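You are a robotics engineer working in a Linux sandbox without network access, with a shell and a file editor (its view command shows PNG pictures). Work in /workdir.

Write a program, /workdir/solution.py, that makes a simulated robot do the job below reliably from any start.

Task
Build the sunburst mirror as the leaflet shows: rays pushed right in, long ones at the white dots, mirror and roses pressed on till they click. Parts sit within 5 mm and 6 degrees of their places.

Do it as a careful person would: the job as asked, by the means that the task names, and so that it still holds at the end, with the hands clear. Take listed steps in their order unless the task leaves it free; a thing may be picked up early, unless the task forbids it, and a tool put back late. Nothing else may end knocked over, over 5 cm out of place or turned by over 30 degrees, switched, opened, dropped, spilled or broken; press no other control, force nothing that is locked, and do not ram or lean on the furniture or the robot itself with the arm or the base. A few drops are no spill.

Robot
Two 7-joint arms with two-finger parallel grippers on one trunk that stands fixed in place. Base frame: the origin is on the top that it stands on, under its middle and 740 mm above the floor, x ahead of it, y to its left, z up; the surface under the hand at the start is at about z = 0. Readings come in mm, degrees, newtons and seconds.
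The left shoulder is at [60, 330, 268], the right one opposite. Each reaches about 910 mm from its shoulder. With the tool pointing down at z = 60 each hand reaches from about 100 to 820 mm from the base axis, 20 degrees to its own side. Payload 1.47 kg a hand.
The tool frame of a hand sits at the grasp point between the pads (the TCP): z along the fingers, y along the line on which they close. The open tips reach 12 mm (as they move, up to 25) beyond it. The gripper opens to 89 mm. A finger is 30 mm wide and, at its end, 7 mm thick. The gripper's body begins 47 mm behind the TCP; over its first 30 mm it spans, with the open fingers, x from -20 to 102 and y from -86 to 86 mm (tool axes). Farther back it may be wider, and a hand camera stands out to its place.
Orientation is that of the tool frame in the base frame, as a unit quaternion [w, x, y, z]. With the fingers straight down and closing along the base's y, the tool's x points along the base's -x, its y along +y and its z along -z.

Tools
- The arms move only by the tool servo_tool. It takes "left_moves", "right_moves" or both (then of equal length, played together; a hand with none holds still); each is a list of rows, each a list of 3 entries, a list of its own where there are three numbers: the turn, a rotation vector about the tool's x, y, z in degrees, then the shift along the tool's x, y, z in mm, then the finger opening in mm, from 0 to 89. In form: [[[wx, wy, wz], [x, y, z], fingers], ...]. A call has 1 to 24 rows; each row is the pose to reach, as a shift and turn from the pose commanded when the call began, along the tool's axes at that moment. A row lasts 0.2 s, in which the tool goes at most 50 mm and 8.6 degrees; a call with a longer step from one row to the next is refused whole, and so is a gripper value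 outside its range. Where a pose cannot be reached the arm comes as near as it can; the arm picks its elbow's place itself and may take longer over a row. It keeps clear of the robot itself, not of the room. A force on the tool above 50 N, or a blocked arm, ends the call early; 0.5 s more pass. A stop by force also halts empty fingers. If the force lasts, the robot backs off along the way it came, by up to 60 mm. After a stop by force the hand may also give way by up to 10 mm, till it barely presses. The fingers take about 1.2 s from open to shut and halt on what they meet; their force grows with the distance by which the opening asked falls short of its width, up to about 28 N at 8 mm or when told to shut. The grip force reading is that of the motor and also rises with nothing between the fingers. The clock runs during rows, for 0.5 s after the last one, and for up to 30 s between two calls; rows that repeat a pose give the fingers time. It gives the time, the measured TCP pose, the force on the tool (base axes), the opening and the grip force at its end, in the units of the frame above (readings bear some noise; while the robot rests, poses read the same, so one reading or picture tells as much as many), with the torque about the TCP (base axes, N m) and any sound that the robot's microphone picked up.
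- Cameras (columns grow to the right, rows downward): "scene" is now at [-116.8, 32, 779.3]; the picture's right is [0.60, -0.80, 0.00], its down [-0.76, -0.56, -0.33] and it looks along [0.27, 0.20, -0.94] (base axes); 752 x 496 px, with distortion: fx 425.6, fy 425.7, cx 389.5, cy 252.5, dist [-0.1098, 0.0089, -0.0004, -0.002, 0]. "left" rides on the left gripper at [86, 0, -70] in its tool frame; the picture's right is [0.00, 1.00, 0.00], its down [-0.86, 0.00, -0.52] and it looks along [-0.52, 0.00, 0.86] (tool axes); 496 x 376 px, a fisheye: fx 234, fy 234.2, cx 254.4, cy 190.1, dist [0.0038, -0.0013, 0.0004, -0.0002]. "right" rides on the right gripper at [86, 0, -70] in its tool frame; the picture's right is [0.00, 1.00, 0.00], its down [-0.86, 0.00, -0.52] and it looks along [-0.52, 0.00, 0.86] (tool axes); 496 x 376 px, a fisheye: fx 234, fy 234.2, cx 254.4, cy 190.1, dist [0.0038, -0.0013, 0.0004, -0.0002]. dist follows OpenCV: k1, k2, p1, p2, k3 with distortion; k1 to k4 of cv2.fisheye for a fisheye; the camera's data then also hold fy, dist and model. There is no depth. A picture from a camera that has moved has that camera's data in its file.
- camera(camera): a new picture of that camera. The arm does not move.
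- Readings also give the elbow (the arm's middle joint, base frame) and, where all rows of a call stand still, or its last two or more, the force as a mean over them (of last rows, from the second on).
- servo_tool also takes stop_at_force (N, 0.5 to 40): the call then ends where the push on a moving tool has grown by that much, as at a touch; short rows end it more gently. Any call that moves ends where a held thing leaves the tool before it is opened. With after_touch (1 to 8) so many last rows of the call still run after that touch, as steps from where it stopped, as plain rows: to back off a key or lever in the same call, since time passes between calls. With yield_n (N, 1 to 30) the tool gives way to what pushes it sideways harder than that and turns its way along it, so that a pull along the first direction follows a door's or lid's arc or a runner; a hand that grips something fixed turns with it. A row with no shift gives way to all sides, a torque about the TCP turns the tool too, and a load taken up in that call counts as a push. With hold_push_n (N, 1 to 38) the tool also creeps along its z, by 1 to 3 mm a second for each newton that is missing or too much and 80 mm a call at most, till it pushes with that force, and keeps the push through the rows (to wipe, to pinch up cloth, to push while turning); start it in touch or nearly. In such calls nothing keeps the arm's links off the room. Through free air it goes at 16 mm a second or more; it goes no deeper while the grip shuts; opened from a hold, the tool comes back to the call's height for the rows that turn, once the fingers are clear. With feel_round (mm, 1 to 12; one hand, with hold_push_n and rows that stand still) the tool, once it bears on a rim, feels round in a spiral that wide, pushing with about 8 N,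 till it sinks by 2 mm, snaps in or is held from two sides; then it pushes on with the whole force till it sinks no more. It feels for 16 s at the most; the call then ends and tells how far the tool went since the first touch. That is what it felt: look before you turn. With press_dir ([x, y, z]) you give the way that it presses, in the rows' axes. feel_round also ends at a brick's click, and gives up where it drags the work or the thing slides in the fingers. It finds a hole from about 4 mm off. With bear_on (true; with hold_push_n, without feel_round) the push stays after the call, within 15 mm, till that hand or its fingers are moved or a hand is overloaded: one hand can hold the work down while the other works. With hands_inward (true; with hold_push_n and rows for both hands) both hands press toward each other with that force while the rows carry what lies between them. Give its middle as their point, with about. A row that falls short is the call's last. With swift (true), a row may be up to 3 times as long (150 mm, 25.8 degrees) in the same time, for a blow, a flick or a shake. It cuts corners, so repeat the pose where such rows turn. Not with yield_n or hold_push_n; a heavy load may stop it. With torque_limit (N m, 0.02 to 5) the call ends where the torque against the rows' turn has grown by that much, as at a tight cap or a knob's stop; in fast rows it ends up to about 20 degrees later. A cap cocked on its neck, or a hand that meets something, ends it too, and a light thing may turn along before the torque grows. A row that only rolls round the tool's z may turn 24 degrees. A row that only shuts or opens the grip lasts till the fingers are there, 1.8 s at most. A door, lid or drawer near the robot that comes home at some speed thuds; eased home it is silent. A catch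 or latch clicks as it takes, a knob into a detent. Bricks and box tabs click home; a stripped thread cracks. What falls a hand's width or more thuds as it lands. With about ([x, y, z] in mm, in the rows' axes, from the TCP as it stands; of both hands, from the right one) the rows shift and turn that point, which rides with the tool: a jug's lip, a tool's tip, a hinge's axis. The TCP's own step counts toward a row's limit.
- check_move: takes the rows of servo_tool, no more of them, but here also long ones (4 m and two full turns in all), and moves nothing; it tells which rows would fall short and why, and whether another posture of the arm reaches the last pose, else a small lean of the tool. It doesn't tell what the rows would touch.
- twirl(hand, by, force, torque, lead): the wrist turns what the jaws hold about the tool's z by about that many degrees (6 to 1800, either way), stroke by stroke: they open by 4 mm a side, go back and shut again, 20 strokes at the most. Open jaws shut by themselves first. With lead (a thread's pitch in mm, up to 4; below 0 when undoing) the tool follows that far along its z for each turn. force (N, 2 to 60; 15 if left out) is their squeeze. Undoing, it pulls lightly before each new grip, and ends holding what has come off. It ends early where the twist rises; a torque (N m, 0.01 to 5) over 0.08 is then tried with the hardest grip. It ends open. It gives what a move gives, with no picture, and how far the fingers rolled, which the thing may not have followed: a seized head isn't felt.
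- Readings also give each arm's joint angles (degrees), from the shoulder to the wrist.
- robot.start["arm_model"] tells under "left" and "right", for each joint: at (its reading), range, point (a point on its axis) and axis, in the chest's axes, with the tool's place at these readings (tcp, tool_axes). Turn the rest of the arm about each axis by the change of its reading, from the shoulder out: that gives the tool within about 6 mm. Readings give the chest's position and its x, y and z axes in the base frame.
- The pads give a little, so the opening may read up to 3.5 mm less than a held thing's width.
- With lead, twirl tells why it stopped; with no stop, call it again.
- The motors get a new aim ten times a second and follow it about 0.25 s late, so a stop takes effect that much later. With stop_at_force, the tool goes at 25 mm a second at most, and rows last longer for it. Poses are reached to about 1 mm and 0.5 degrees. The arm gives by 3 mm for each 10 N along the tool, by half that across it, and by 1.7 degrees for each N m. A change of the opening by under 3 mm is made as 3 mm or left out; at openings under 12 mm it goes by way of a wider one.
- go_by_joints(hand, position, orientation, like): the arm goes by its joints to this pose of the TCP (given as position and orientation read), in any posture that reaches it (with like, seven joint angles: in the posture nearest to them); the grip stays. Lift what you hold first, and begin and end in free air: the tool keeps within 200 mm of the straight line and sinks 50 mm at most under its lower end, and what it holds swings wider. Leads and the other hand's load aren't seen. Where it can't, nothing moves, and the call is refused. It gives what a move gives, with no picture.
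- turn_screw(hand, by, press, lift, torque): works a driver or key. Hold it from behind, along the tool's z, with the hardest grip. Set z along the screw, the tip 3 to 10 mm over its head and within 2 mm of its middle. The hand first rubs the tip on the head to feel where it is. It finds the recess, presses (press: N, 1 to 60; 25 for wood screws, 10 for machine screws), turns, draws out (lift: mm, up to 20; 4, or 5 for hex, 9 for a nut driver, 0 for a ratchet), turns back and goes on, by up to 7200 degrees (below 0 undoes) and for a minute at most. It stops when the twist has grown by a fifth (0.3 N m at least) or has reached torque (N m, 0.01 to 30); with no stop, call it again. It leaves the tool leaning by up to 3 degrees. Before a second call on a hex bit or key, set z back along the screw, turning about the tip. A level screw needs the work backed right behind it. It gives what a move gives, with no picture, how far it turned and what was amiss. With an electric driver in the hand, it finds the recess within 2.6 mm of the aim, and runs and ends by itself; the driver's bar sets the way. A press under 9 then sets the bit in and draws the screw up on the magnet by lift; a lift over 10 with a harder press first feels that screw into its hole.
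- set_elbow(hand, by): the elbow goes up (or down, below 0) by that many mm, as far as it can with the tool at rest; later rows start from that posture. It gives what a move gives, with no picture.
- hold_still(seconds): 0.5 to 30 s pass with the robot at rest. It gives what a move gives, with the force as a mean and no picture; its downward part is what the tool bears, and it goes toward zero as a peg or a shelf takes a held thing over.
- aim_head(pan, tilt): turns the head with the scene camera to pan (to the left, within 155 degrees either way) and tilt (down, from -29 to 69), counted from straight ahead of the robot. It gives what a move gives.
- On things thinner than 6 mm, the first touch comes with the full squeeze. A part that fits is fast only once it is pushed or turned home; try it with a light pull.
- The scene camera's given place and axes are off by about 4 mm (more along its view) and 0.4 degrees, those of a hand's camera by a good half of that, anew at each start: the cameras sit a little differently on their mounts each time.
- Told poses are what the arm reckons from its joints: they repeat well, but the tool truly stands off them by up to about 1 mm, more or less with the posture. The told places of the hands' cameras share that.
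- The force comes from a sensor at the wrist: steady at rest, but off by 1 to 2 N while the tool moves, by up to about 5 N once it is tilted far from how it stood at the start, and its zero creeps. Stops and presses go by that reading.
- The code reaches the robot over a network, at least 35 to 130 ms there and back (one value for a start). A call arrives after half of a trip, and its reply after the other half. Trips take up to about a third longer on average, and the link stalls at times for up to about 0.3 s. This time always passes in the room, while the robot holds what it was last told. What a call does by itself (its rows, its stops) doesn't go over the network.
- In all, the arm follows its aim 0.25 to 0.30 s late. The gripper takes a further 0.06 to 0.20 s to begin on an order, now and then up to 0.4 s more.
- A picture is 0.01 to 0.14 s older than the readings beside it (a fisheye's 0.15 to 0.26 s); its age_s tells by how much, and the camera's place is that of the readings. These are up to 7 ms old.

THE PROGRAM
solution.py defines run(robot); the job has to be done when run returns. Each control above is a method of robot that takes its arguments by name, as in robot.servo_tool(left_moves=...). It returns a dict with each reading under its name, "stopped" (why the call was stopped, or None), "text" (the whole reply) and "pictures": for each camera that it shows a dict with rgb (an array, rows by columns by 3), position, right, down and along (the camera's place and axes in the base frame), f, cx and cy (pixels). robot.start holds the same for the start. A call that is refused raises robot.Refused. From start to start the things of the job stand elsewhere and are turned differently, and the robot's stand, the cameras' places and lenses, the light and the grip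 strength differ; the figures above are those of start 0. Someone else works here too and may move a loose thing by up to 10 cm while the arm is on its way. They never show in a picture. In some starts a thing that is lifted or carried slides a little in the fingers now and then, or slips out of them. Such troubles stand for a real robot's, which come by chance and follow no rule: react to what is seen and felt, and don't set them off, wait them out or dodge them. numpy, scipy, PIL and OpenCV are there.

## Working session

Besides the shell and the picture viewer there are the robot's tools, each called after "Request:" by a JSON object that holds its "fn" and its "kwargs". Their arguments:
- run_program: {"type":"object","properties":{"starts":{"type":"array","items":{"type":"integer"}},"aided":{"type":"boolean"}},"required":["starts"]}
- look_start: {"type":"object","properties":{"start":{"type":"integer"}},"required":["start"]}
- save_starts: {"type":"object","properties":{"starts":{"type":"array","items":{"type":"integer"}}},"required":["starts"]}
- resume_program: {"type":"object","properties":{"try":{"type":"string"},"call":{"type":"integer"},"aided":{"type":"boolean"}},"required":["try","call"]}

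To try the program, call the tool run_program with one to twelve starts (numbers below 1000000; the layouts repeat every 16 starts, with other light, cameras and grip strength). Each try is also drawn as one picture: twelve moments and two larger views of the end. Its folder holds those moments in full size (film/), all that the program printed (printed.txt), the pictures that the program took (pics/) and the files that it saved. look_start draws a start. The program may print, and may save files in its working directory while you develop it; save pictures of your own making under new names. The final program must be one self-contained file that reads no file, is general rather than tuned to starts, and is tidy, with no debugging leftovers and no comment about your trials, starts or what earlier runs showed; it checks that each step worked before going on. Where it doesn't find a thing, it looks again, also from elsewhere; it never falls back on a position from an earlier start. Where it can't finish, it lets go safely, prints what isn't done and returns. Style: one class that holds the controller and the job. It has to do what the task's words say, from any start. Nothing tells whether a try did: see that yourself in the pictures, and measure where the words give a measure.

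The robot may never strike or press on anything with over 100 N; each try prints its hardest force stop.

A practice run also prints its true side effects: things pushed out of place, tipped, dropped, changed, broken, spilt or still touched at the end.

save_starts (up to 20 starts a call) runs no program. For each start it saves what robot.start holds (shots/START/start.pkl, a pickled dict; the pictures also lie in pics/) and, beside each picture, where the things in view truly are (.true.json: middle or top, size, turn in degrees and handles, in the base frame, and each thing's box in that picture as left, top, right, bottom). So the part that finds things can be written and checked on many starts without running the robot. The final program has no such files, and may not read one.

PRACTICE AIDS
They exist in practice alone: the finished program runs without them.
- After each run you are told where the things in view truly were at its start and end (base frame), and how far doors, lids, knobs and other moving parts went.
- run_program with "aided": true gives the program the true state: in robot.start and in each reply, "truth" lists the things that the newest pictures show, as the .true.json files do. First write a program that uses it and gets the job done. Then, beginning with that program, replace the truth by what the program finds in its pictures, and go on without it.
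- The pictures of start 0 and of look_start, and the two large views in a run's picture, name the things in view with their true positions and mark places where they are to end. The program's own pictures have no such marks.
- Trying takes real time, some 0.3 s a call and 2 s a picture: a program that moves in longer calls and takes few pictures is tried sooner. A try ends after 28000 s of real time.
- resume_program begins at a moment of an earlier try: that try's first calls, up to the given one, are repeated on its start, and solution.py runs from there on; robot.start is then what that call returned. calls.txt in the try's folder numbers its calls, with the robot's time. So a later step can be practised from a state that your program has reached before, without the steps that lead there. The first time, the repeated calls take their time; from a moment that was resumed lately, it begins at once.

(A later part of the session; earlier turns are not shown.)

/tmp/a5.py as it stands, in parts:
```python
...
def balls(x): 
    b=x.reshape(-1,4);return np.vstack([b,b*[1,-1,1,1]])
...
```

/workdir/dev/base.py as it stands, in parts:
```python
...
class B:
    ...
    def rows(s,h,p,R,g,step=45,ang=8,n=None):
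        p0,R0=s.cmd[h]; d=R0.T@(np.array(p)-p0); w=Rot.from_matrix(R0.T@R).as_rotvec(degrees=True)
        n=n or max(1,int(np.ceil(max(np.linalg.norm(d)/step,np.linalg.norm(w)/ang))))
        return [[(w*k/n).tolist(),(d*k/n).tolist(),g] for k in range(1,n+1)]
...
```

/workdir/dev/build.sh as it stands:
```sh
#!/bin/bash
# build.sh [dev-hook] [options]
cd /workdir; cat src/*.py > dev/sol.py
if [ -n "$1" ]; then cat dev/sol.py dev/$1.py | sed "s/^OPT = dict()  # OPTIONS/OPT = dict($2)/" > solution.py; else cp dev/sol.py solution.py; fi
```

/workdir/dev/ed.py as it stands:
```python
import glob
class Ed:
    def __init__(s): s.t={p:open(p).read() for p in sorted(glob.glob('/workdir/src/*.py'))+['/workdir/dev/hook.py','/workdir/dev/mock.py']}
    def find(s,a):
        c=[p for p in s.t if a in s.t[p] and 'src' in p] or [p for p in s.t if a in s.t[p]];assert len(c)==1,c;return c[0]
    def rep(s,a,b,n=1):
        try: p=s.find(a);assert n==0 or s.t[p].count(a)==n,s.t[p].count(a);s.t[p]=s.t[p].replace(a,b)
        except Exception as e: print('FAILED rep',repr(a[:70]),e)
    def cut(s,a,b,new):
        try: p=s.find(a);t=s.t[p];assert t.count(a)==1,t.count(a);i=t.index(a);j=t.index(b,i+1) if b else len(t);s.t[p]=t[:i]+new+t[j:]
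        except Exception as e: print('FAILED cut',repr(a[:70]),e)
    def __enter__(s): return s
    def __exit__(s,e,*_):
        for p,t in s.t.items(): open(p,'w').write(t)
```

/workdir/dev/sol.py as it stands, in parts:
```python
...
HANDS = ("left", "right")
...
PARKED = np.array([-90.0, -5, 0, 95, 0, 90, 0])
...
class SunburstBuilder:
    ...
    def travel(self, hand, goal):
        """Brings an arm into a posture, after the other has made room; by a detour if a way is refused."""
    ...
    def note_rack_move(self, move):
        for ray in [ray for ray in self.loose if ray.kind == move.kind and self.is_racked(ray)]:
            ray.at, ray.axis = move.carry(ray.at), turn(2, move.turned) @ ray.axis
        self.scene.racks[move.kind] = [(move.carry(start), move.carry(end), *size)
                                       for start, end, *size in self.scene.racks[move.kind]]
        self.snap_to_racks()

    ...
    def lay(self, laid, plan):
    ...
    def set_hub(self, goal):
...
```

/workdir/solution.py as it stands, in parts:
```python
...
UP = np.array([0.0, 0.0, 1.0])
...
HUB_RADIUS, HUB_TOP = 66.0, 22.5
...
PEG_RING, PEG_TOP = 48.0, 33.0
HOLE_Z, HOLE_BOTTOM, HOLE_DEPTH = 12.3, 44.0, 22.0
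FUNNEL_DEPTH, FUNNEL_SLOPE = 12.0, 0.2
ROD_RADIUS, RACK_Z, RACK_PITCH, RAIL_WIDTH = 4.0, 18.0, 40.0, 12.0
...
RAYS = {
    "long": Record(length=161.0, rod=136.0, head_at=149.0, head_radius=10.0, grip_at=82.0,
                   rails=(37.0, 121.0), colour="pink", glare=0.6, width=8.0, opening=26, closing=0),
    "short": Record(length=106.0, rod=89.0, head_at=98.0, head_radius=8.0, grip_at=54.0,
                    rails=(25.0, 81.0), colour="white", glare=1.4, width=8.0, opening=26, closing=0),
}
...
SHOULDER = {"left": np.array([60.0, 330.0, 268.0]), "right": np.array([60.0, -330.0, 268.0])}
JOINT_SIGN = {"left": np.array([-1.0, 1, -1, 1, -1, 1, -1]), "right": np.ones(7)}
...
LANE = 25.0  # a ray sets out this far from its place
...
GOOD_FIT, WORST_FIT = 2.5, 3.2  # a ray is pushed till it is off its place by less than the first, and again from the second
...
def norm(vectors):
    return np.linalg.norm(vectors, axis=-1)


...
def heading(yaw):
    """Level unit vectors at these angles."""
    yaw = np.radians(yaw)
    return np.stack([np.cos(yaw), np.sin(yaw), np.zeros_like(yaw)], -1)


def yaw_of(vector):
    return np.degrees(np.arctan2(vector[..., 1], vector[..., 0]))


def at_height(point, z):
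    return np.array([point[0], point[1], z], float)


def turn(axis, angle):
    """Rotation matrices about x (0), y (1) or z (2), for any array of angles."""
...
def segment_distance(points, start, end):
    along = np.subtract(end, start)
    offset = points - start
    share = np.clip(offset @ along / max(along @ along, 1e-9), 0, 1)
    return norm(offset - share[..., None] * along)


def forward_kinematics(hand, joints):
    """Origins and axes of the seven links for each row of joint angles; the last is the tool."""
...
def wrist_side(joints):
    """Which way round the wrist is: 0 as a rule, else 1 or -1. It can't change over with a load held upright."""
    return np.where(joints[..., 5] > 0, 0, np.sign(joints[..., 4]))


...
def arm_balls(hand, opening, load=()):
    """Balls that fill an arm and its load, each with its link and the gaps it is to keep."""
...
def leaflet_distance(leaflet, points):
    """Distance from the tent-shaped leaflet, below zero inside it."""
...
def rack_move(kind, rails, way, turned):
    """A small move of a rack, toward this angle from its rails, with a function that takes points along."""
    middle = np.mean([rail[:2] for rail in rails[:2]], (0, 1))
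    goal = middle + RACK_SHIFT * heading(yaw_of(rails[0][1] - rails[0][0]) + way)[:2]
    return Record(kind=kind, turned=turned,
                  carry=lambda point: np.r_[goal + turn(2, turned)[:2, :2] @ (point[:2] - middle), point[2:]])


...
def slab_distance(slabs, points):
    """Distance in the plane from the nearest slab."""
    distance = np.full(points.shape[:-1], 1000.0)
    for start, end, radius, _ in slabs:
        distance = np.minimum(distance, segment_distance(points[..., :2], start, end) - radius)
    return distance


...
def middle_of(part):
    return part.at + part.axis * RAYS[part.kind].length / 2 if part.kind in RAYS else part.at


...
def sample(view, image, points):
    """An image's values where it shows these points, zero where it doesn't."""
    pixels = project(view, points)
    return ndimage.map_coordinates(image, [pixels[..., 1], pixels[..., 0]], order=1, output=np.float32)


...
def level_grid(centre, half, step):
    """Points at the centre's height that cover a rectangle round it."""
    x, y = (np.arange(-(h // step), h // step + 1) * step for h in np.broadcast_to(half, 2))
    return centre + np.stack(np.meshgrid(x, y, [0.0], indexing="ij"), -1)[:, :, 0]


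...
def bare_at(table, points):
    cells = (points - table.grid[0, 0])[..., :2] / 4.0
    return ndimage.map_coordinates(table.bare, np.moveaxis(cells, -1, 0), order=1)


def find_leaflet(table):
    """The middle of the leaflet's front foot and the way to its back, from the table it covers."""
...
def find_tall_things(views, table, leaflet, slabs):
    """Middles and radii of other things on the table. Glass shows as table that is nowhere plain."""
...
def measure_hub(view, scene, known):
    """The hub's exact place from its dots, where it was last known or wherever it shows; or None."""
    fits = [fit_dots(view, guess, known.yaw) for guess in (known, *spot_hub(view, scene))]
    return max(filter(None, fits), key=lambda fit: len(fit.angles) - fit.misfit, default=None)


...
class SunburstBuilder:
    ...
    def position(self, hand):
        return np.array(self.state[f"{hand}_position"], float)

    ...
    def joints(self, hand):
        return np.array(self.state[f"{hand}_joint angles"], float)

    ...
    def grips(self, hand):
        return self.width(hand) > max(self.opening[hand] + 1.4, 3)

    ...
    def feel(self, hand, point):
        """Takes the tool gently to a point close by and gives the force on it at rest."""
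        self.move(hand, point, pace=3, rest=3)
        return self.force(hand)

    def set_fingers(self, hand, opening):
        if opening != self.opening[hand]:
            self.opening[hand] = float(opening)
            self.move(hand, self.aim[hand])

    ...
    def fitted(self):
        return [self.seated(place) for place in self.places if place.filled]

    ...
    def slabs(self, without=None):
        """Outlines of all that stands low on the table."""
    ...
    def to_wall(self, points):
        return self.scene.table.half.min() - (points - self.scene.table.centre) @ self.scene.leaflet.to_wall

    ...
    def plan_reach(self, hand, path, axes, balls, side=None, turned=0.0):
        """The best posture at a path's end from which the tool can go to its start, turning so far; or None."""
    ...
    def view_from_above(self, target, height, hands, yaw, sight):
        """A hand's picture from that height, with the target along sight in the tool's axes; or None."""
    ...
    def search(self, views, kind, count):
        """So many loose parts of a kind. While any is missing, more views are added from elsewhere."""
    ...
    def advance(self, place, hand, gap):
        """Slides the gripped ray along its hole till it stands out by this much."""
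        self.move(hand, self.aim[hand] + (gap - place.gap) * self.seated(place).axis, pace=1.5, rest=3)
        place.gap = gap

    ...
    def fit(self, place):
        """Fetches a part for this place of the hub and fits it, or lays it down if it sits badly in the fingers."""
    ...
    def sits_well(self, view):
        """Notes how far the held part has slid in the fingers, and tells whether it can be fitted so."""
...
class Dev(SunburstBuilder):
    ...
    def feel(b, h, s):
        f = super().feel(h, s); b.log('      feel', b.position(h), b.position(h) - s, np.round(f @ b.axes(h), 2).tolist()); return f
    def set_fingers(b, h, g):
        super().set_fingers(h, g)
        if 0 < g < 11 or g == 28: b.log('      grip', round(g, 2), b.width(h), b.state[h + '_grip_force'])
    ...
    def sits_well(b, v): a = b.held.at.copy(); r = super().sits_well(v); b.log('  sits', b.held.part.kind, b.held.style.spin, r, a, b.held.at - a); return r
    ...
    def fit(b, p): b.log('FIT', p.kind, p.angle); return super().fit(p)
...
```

```bash
cd /workdir && for s in 33 35 45; do grep -v "feel\|judge" runs/030_start$s/log.txt | grep -B4 -A14 "TROUBLE" | grep -v "   hub\|inspect\|posture" | cut -c1-170; echo; done; grep -B3 -A1 TROUBLE runs/030_start45/log.txt | cut -c1-170; grep -h "!! " runs/030_*/log.txt | grep -v "posture\|snap" | cut -c13-150 | sort | uniq -c
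```

```text
 496  913.8 FIT mirror 0
 496  913.8  take mirror right [  86. -168.    0.] [60, 0, 0, 0] 59
 502  923.8   part mirror [  88.2 -169.     0. ] moved 2.5 mf0.0 
 506  930.1 TROUBLE the fingers missed a part (mirror)
 508  933.1 explore
 547  996.9 scene [  32. -292.    0.] [360. 708.] [-106. -342.    0.] -180 [(array([-187.4,  281.8,    0. ]), 37.0)] ['long', 'short'] mrrr
 547  996.9 FIT mirror 0
 547  996.9  take mirror right [ 158. -130.    0.] [180, 0, 0, 0] 41
 551 1010.4   part mirror [ 158. -131.    0.] moved 1.0 mf0.0 
 560 1025.9   sits mirror 180 True [ 0.2 -0.  25.4] [-0.7  0.   0. ]
 573 1045.0 !! servo_tool None ['heard: snap']

 712 1295.0  take rose right [242.  54.   0.] [0, 0, 0, 0] 10
 716 1301.6   part rose [236.9  51.8   0. ] moved 5.6 mf0.0 
 720 1307.7       grip 28 27.6 0.0
 720 1307.7 TROUBLE the fingers missed a part (rose)
 722 1310.3 explore
 760 1366.6 scene [ 270. -194.    0.] [358. 706.] [ 394. -162.    0.] 0 [(array([ 486.8, -781.5,    0. ]), 37.0)] ['long', 'short'] r
 760 1366.6 FIT rose 300
 760 1366.6  take rose right [174.   6.   0.] [330, 0, 0, 0] 17
 764 1377.3   part rose [173.7   7.    0. ] moved 1.0 mf0.0 
 768 1383.5       grip 28 31.9 7.3
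 773 1391.0   sits rose 330 True [-0.1 -0.  26.9] [-0.3  0.   0. ]
 783 1406.6 !! servo_tool None ['heard: snap']

 115  248.2  lay rose left [260. 876.   0.] 3
 121  258.1 SETHUB [ 48. 722.] 54.0
 121  258.1  take hub left [295.8 156.1   0. ] [300, 0, 0, 0] 20
 129  272.2 TROUBLE the fingers missed a part (hub)
 131  275.0 explore
 157  299.2 scene [ 80.9 244.8   0. ] [358.3 705.2] [-56.  282.7   0. ] -179 [(array([-142. ,  829.7,    0. ]), 37.0)] ['long', 'short'] llllllssssssmrrr
 157  299.2 SETHUB [ 48. 722.] 54.0
 157  299.2  take hub left [230.9 119.4   0. ] [210, 0, 0, 0] 23
 166  334.6  lay hub left [ 48. 722.   0.] 8
 176  350.8 FIT long 0
 176  350.8  take long left [300.5 -94.6  18. ] [0, 0, 0, 0] 18
 180  359.1   part long [299.9 -94.1  18. ] moved 1.1 mf1.1 
 188  372.2   sits long 0 True [81.7  0.  17.4] [-0.  0. -0.]
 194  384.7   touch -0.27

 121  258.1 SETHUB [ 48. 722.] 54.0
 121  258.1  take hub left [295.8 156.1   0. ] [300, 0, 0, 0] 20
 125  264.6   hub [293.4 154.8] 65.6 moved 2.8 n5 mf0.10 
 129  272.2 TROUBLE the fingers missed a part (hub)
 129  272.2       feel-end [-0.01, 0.3, -0.67]
      1 !! go_by_joints stopped (right hand): the held thing left the tool; the commanded pose is now the measured one []
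```

```bash
cd /workdir && cat > /tmp/e3.py <<'EOF'
import sys;sys.path.insert(0,'/workdir/dev')
from ed import Ed
with Ed() as e:
    e.rep('''            self.advance(place, hand, HOLE_DEPTH - FUNNEL_DEPTH)
''','''            self.advance(place, hand, HOLE_DEPTH - FUNNEL_DEPTH)
            if place.kind == "short":  # it may wedge unless it has settled in the hole by itself
                self.set_fingers(hand, 18)
                self.set_fingers(hand, 0)
                self.feel(hand, self.aim[hand])
''')
    e.rep('''GOOD_FIT, WORST_FIT = 2.5, 3.2  # a ray is pushed till it is off its place by less than the first, and again from the second
''','''GOOD_FIT, WORST_FIT = 2.1, 3.3  # how far a ray may be off its place: as a rule, and after many pushes
''')
    e.rep('glare=1.4','glare=1.2')
    e.rep('home=False, gap=0.0)','home=False, gap=0.0, pushes=0)')
    e.rep('''        return True, np.hypot(max(fit[0], 0), fit[1]) < (WORST_FIT if place.home else GOOD_FIT), fit[0]
''','''        gap, aside = fit
        can_wait = place.home and len(self.fitted()) < len(self.places)
        limit = min(GOOD_FIT + 0.2 * place.pushes + (1.0 if can_wait else 0), WORST_FIT)
        return True, np.hypot(max(gap, 0), aside) < limit, gap
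''')
    e.rep('''        self.set_fingers(plan.hand, 0)
        if place.gap < HOLE_DEPTH - 5:
''','''        self.set_fingers(plan.hand, 0)
        if not self.grips(plan.hand):
            raise RuntimeError("the fingers missed a ray in the hub")
        place.pushes += 1
        if place.gap < HOLE_DEPTH - 5:
''')
EOF
dev/py /tmp/e3.py; dev/build.sh; awk 'length>120{print FILENAME":"FNR": "$0}' src/*.py; python3 -m pyflakes solution.py 2>&1 | head; python3 -m black --version; python3 -m ruff --version
```

```text
src/00_head.py:36:     "hub": Record(radius=HUB_RADIUS, height=PEG_TOP, waist=24.5, grip_z=46.5, ground=21.5, width=10.0, opening=36, closing=0),
src/10_geometry.py:167:     return Record(link=rows[:, 0].astype(int), centre=rows[:, 1:4] * np.where(rows[:, :1] < 6, [1, JOINT_SIGN[hand][0], 1], 1),
src/10_geometry.py:239:     spans = (0, ray.rod, ROD_RADIUS), (ray.head_at, ray.head_at + LANE, ray.head_radius + 1), (ray.grip_at, ray.grip_at + LANE, 21)
src/10_geometry.py:240:     return [((seat.at + start * seat.axis)[:2], (seat.at + end * seat.axis)[:2], radius, 0) for start, end, radius in spans]
src/10_geometry.py:268:     return min([(np.maximum(segment_distance(centres[:, :2], start, end) - radius, centres[:, 2] - top) - balls[:, 3]).min()
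src/10_geometry.py:269:                 for start, end, radius, top in slabs if segment_distance(position[:2], start, end) < radius + 90], default=50)
src/20_vision.py:164:     grid = level_grid(at_height(scene.table.centre, z), np.abs(turn(2, scene.table.yaw)[:2, :2]) @ scene.table.half + 60, 2.0)
src/20_vision.py:176:     return Record(kind=kind, at=at, score=score * (1 if view.fisheye else 0.4), weight=score / norm(at - view.eye) ** 2, **more)
src/20_vision.py:543:         return (0, 0) if sample(view, view.gold, seat.at + 9 * UP + 26.5 * heading(np.arange(360))).mean() > 0.25 else None
src/30_class.py:123:         room = np.min([slab_distance(slabs + tall, grid), leaflet_distance(self.scene.leaflet, grid), self.to_wall(grid)], 0)
src/30_class.py:124:         return lambda points: ndimage.map_coordinates(room, np.moveaxis((points - grid[0, 0])[..., :2] / 4, -1, 0), order=1)
src/30_class.py:163:             good &= (norm(forward_kinematics(hand, joints)[0][:, -1] - point) < 1) & (np.abs(joints - before).max(1) < 45)
src/30_class.py:344:             self.loose += self.search(views, kind, sum(place.kind == kind and not place.filled for place in self.places))
src/30_class.py:367:             self.scene.tall = find_tall_things([*views, *filter(None, closer)], self.scene.table, self.scene.leaflet, self.slabs())
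src/30_class.py:393:         for yaw, height, aside in ((-135, 170, 0.0), (-45, 260, 0.3), (45, 170, 0.0), (135, 260, -0.3), (135, 170, 0.3)):
src/30_class.py:394:             view = self.view_from_above(self.hub.at + HUB_TOP * UP, height, [hand], yaw_of(self.hub.at - SHOULDER[hand]) + yaw, (-0.4, aside, 0.92))
src/30_class.py:478:         things = [(at[:2], at[:2], radius, 0) for at, radius in posts] + [(np.array([-75, 0]), np.array([60, 0]), 30, 0)]
src/30_class.py:642:         """The move of a rack that gives the best site, with a plan for it; None unless that site costs less than most."""
src/30_class.py:733:         return self.plan_reach(held.hand, [position, position + 76 * UP], axes, arm_balls(held.hand, opening, held.balls),
src/30_class.py:1032:         if not (self.sits_well(view) and (self.insert_ray if place.kind in RAYS else self.press_on)(place, goal.hand, axes)):
python3.13: No module named pyflakes
python3.13: No module named black
python3.13: No module named ruff
```

```bash
cd /workdir && cat > /tmp/e4.py <<'EOF'
import sys;sys.path.insert(0,'/workdir/dev')
from ed import Ed
with Ed() as e:
    e.cut('ROUND = {\n','KIT = {','''ROUND = {
    "hub": Record(radius=HUB_RADIUS, height=PEG_TOP, waist=24.5, grip_z=46.5, ground=21.5,
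                  width=10.0, opening=36, closing=0),
    "mirror": Record(radius=29.0, height=11.0, waist=6.0, grip_z=25.0, ground=1.0,
                     width=57.6, opening=72, closing=0, pressing=44, hardest=38),
    "rose": Record(radius=16.5, height=29.0, waist=20.0, grip_z=27.0, ground=1.0,
                   width=31.5, opening=48, closing=28, pressing=0, hardest=17),
}
''')
    e.rep('''    return Record(link=rows[:, 0].astype(int), centre=rows[:, 1:4] * np.where(rows[:, :1] < 6, [1, JOINT_SIGN[hand][0], 1], 1),
''','''    mirrored = np.where(rows[:, :1] < 6, [1, JOINT_SIGN[hand][0], 1], 1)
    return Record(link=rows[:, 0].astype(int), centre=rows[:, 1:4] * mirrored,
''')
    e.cut('    spans = (0, ray.rod, ROD_RADIUS), (ray.head_at','def rack_move(','''    spans = [(0, ray.rod, ROD_RADIUS), (ray.head_at, ray.head_at + LANE, ray.head_radius + 1),
             (ray.grip_at, ray.grip_at + LANE, 21)]
    return [((seat.at + start * seat.axis)[:2], (seat.at + end * seat.axis)[:2], radius, 0)
            for start, end, radius in spans]


''')
    e.cut('    return min([(np.maximum(segment_distance(centres[:, :2]','def middle_of(','''    gaps = [np.maximum(segment_distance(centres[:, :2], start, end) - radius, centres[:, 2] - top) - balls[:, 3]
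            for start, end, radius, top in slabs if segment_distance(position[:2], start, end) < radius + 90]
    return np.min(gaps) if gaps else 50


''')
    e.rep('''    grid = level_grid(at_height(scene.table.centre, z), np.abs(turn(2, scene.table.yaw)[:2, :2]) @ scene.table.half + 60, 2.0)
''','''    half = np.abs(turn(2, scene.table.yaw)[:2, :2]) @ scene.table.half
    grid = level_grid(at_height(scene.table.centre, z), half + 60, 2.0)
''')
    e.rep('''score=score * (1 if view.fisheye else 0.4), weight=''','''score=score * (1 if view.fisheye else 0.4),
                  weight=''')
    e.rep('''        return (0, 0) if sample(view, view.gold, seat.at + 9 * UP + 26.5 * heading(np.arange(360))).mean() > 0.25 else None
''','''        rim = sample(view, view.gold, seat.at + 9 * UP + 26.5 * heading(np.arange(360)))
        return (0, 0) if rim.mean() > 0.25 else None
''')
    e.cut('        room = np.min([slab_distance(slabs + tall, grid)','    def to_wall(','''        room = np.min([slab_distance(slabs + tall, grid), leaflet_distance(self.scene.leaflet, grid),
                       self.to_wall(grid)], 0)
        return lambda points: read_map(self.scene.table, room, points)

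''')
    e.cut('def bare_at(table, points):','def find_leaflet(','''def read_map(table, values, points):
    """What a map on the table's grid holds at these points."""
    cells = (points - table.grid[0, 0])[..., :2] / 4.0
    return ndimage.map_coordinates(values, np.moveaxis(cells, -1, 0), order=1)


''')
    e.rep('''            score = -2 * (bare_at(table, feet[:, None, None] + probes).mean(2) * np.sign(gaps)).mean(1)
''','''            score = -2 * (read_map(table, table.bare, feet[:, None, None] + probes).mean(2) * np.sign(gaps)).mean(1)
''')
    e.rep('bare_at(table, moved)','read_map(table, table.bare, moved)')
    e.rep('''            good &= (norm(forward_kinematics(hand, joints)[0][:, -1] - point) < 1) & (np.abs(joints - before).max(1) < 45)
''','''            good &= norm(forward_kinematics(hand, joints)[0][:, -1] - point) < 1
            good &= np.abs(joints - before).max(1) < 45
''')
    e.rep('''            self.loose += self.search(views, kind, sum(place.kind == kind and not place.filled for place in self.places))
''','''            wanted = sum(place.kind == kind and not place.filled for place in self.places)
            self.loose += self.search(views, kind, wanted)
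''')
    e.rep('''            self.scene.tall = find_tall_things([*views, *filter(None, closer)], self.scene.table, self.scene.leaflet, self.slabs())
''','''            views = [*views, *filter(None, closer)]
            self.scene.tall = find_tall_things(views, self.scene.table, self.scene.leaflet, self.slabs())
''')
    e.cut('        for yaw, height, aside in ((-135, 170','            hub = view and measure_hub(','''        outward = yaw_of(self.hub.at - SHOULDER[hand])
        for yaw, height, aside in ((-135, 170, 0), (-45, 260, 0.3), (45, 170, 0), (135, 260, -0.3), (135, 170, 0.3)):
            view = self.view_from_above(self.hub.at + HUB_TOP * UP, height, [hand], outward + yaw, (-0.4, aside, 0.92))
''')
    e.rep('''        things = [(at[:2], at[:2], radius, 0) for at, radius in posts] + [(np.array([-75, 0]), np.array([60, 0]), 30, 0)]
''','''        things = [(at[:2], at[:2], radius, 0) for at, radius in posts]
        things.append((np.array([-75, 0]), np.array([60, 0]), 30, 0))  # the foot of the head's mast
''')
    e.rep('''"""The move of a rack that gives the best site, with a plan for it; None unless that site costs less than most."""''','''"""The rack move that gives the best site, with a plan for it; None unless that site costs less than most."""''')
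    e.rep('''        return self.plan_reach(held.hand, [position, position + 76 * UP], axes, arm_balls(held.hand, opening, held.balls),
                               wrist_side(self.joints(held.hand)))''','''        return self.plan_reach(held.hand, [position, position + 76 * UP], axes,
                               arm_balls(held.hand, opening, held.balls), wrist_side(self.joints(held.hand)))''')
    e.rep('''        if not (self.sits_well(view) and (self.insert_ray if place.kind in RAYS else self.press_on)(place, goal.hand, axes)):
''','''        put_in = self.insert_ray if place.kind in RAYS else self.press_on
        if not (self.sits_well(view) and put_in(place, goal.hand, axes)):
''')
EOF
dev/py /tmp/e4.py; dev/build.sh; awk 'length>120{print FILENAME":"FNR": "$0}' src/*.py; grep -n "bare_at" src/* dev/*.py | head; cat > /tmp/lint.py <<'EOF'
import ast,collections,builtins,symtable
s=open('/workdir/solution.py').read();t=ast.parse(s)
use=collections.Counter(n.id for n in ast.walk(t) if isinstance(n,ast.Name) and isinstance(n.ctx,ast.Load))
att=collections.Counter(n.attr for n in ast.walk(t) if isinstance(n,ast.Attribute) and isinstance(n.ctx,ast.Load))
top=symtable.symtable(s,'s','exec');G={x.get_name() for x in top.get_symbols() if x.is_assigned() or x.is_imported() or x.is_namespace()}
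print('unused globals',[g for g in G if not use[g]])
print('unused methods',[f.name for c in t.body if isinstance(c,ast.ClassDef) for f in c.body if isinstance(f,ast.FunctionDef) and not att[f.name]])
print('unused fields',{k.arg for n in ast.walk(t) if isinstance(n,ast.Call) and getattr(n.func,'id','')=='Record' for k in n.keywords if k.arg and not att[k.arg]})
def walk(tb):
    for x in tb.get_symbols():
        if x.is_global() and x.get_name() not in G and not hasattr(builtins,x.get_name()): print('undefined',tb.get_name(),x.get_name())
    for c in tb.get_children(): walk(c)
walk(top)
for f in ast.walk(t):
    if isinstance(f,ast.FunctionDef):
        st={n.id for n in ast.walk(f) if isinstance(n,ast.Name) and isinstance(n.ctx,ast.Store)}|{a.arg for a in f.args.args};ld={n.id for n in ast.walk(f) if isinstance(n,ast.Name) and isinstance(n.ctx,ast.Load)}
        if st-ld-{'_','self'}: print('unused local',f.name,st-ld-{'_','self'})
print('no doc',[f.name for f in ast.walk(t) if isinstance(f,ast.FunctionDef) and not ast.get_docstring(f) and f.end_lineno-f.lineno>4])
EOF
python3 /tmp/lint.py; cat dev/mockall.sh
```

```text
unused globals ['run']
unused methods ['__init__']
unused fields {'white', 'lean', 'rgb'}
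no doc ['best_fit', 'misfit', '__init__', 'note_rack_move', 'lay', 'set_hub', 'spare']
#!/bin/bash
cd /workdir; export OMP_NUM_THREADS=1 OPENBLAS_NUM_THREADS=1
L=${@:-$(seq 0 15)}
echo $L | tr ' ' '\n' | xargs -P2 -I{} sh -c 'python3 dev/mock.py {} > /tmp/mock{}.txt 2>&1'
for i in $L; do uniq /tmp/mock$i.txt | tail -n 4 | sed "s/  */ /g; s/\. / /g; s/\.\]/]/g; s/\[ /[/g; s/array//; s/'//g; s/aside_//g; s/ at \([0-9]*\) degrees/\1/g" | cut -c1-260; done
```

```bash
cd /workdir && cat > /tmp/e5.py <<'EOF'
import sys;sys.path.insert(0,'/workdir/dev')
from ed import Ed
with Ed() as e:
    e.rep(' rgb=picture["rgb"], light=light',' light=light')
    e.rep('''            except (RuntimeError, self.robot.Refused) as trouble:
                print(f"Looking''','''            except (RuntimeError, ValueError, self.robot.Refused) as trouble:
                print(f"Looking''')
    e.rep('''            for hand in sorted(HANDS, key=lambda hand: self.position(hand)[2]):
                self.travel(hand, PARKED)
''','''            if self.scene:
                for hand in sorted(HANDS, key=lambda hand: self.position(hand)[2]):
                    self.travel(hand, PARKED)
''')
    e.rep('''    def note_rack_move(self, move):
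''','''    def note_rack_move(self, move):
        """Shifts what is known of a rack and of the rays in it."""
''')
    e.rep('''    def lay(self, laid, plan):
''','''    def lay(self, laid, plan):
        """Lowers the held part to this pose till it touches, and lets go."""
''')
    e.rep('''    def set_hub(self, goal):
''','''    def set_hub(self, goal):
        """Brings the hub to a pose and looks how it has come to stand."""
''')
EOF
dev/py /tmp/e5.py; dev/build.sh; python3 /tmp/lint.py; timeout 500 dev/mockall.sh 0 1; dev/build.sh hook "cap=6000"; rm -rf src_034; cp -r src src_034
```

```text
unused globals ['run']
unused methods ['__init__']
unused fields {'white', 'lean'}
no doc ['best_fit', 'misfit', '__init__', 'spare']
The sunburst mirror is built.
0 (([344., 680]), np.float64(1.0), 84, 48) {hub: 1, long: 1, rose: 1} l7 l96 l18 l8 l38 l15 l13 l7 l6 l6 l11 l9 l8 l3 l4 l34 l8 calls 405 worst [8 -0 29 4 24 3] top 172 t 11 38
The sunburst mirror is built.
1 (([-68., -792]), np.float64(3.0), 94, 32) {hub: 1, short: 1, rose: 2} r37 r8 r10 r8 r9 r16 r9 r5 r7 r8 r10 r9 r8 r38 r36 r8 r5 calls 412 worst [9 1 2 30 24 10] top 240 t 10 41
```

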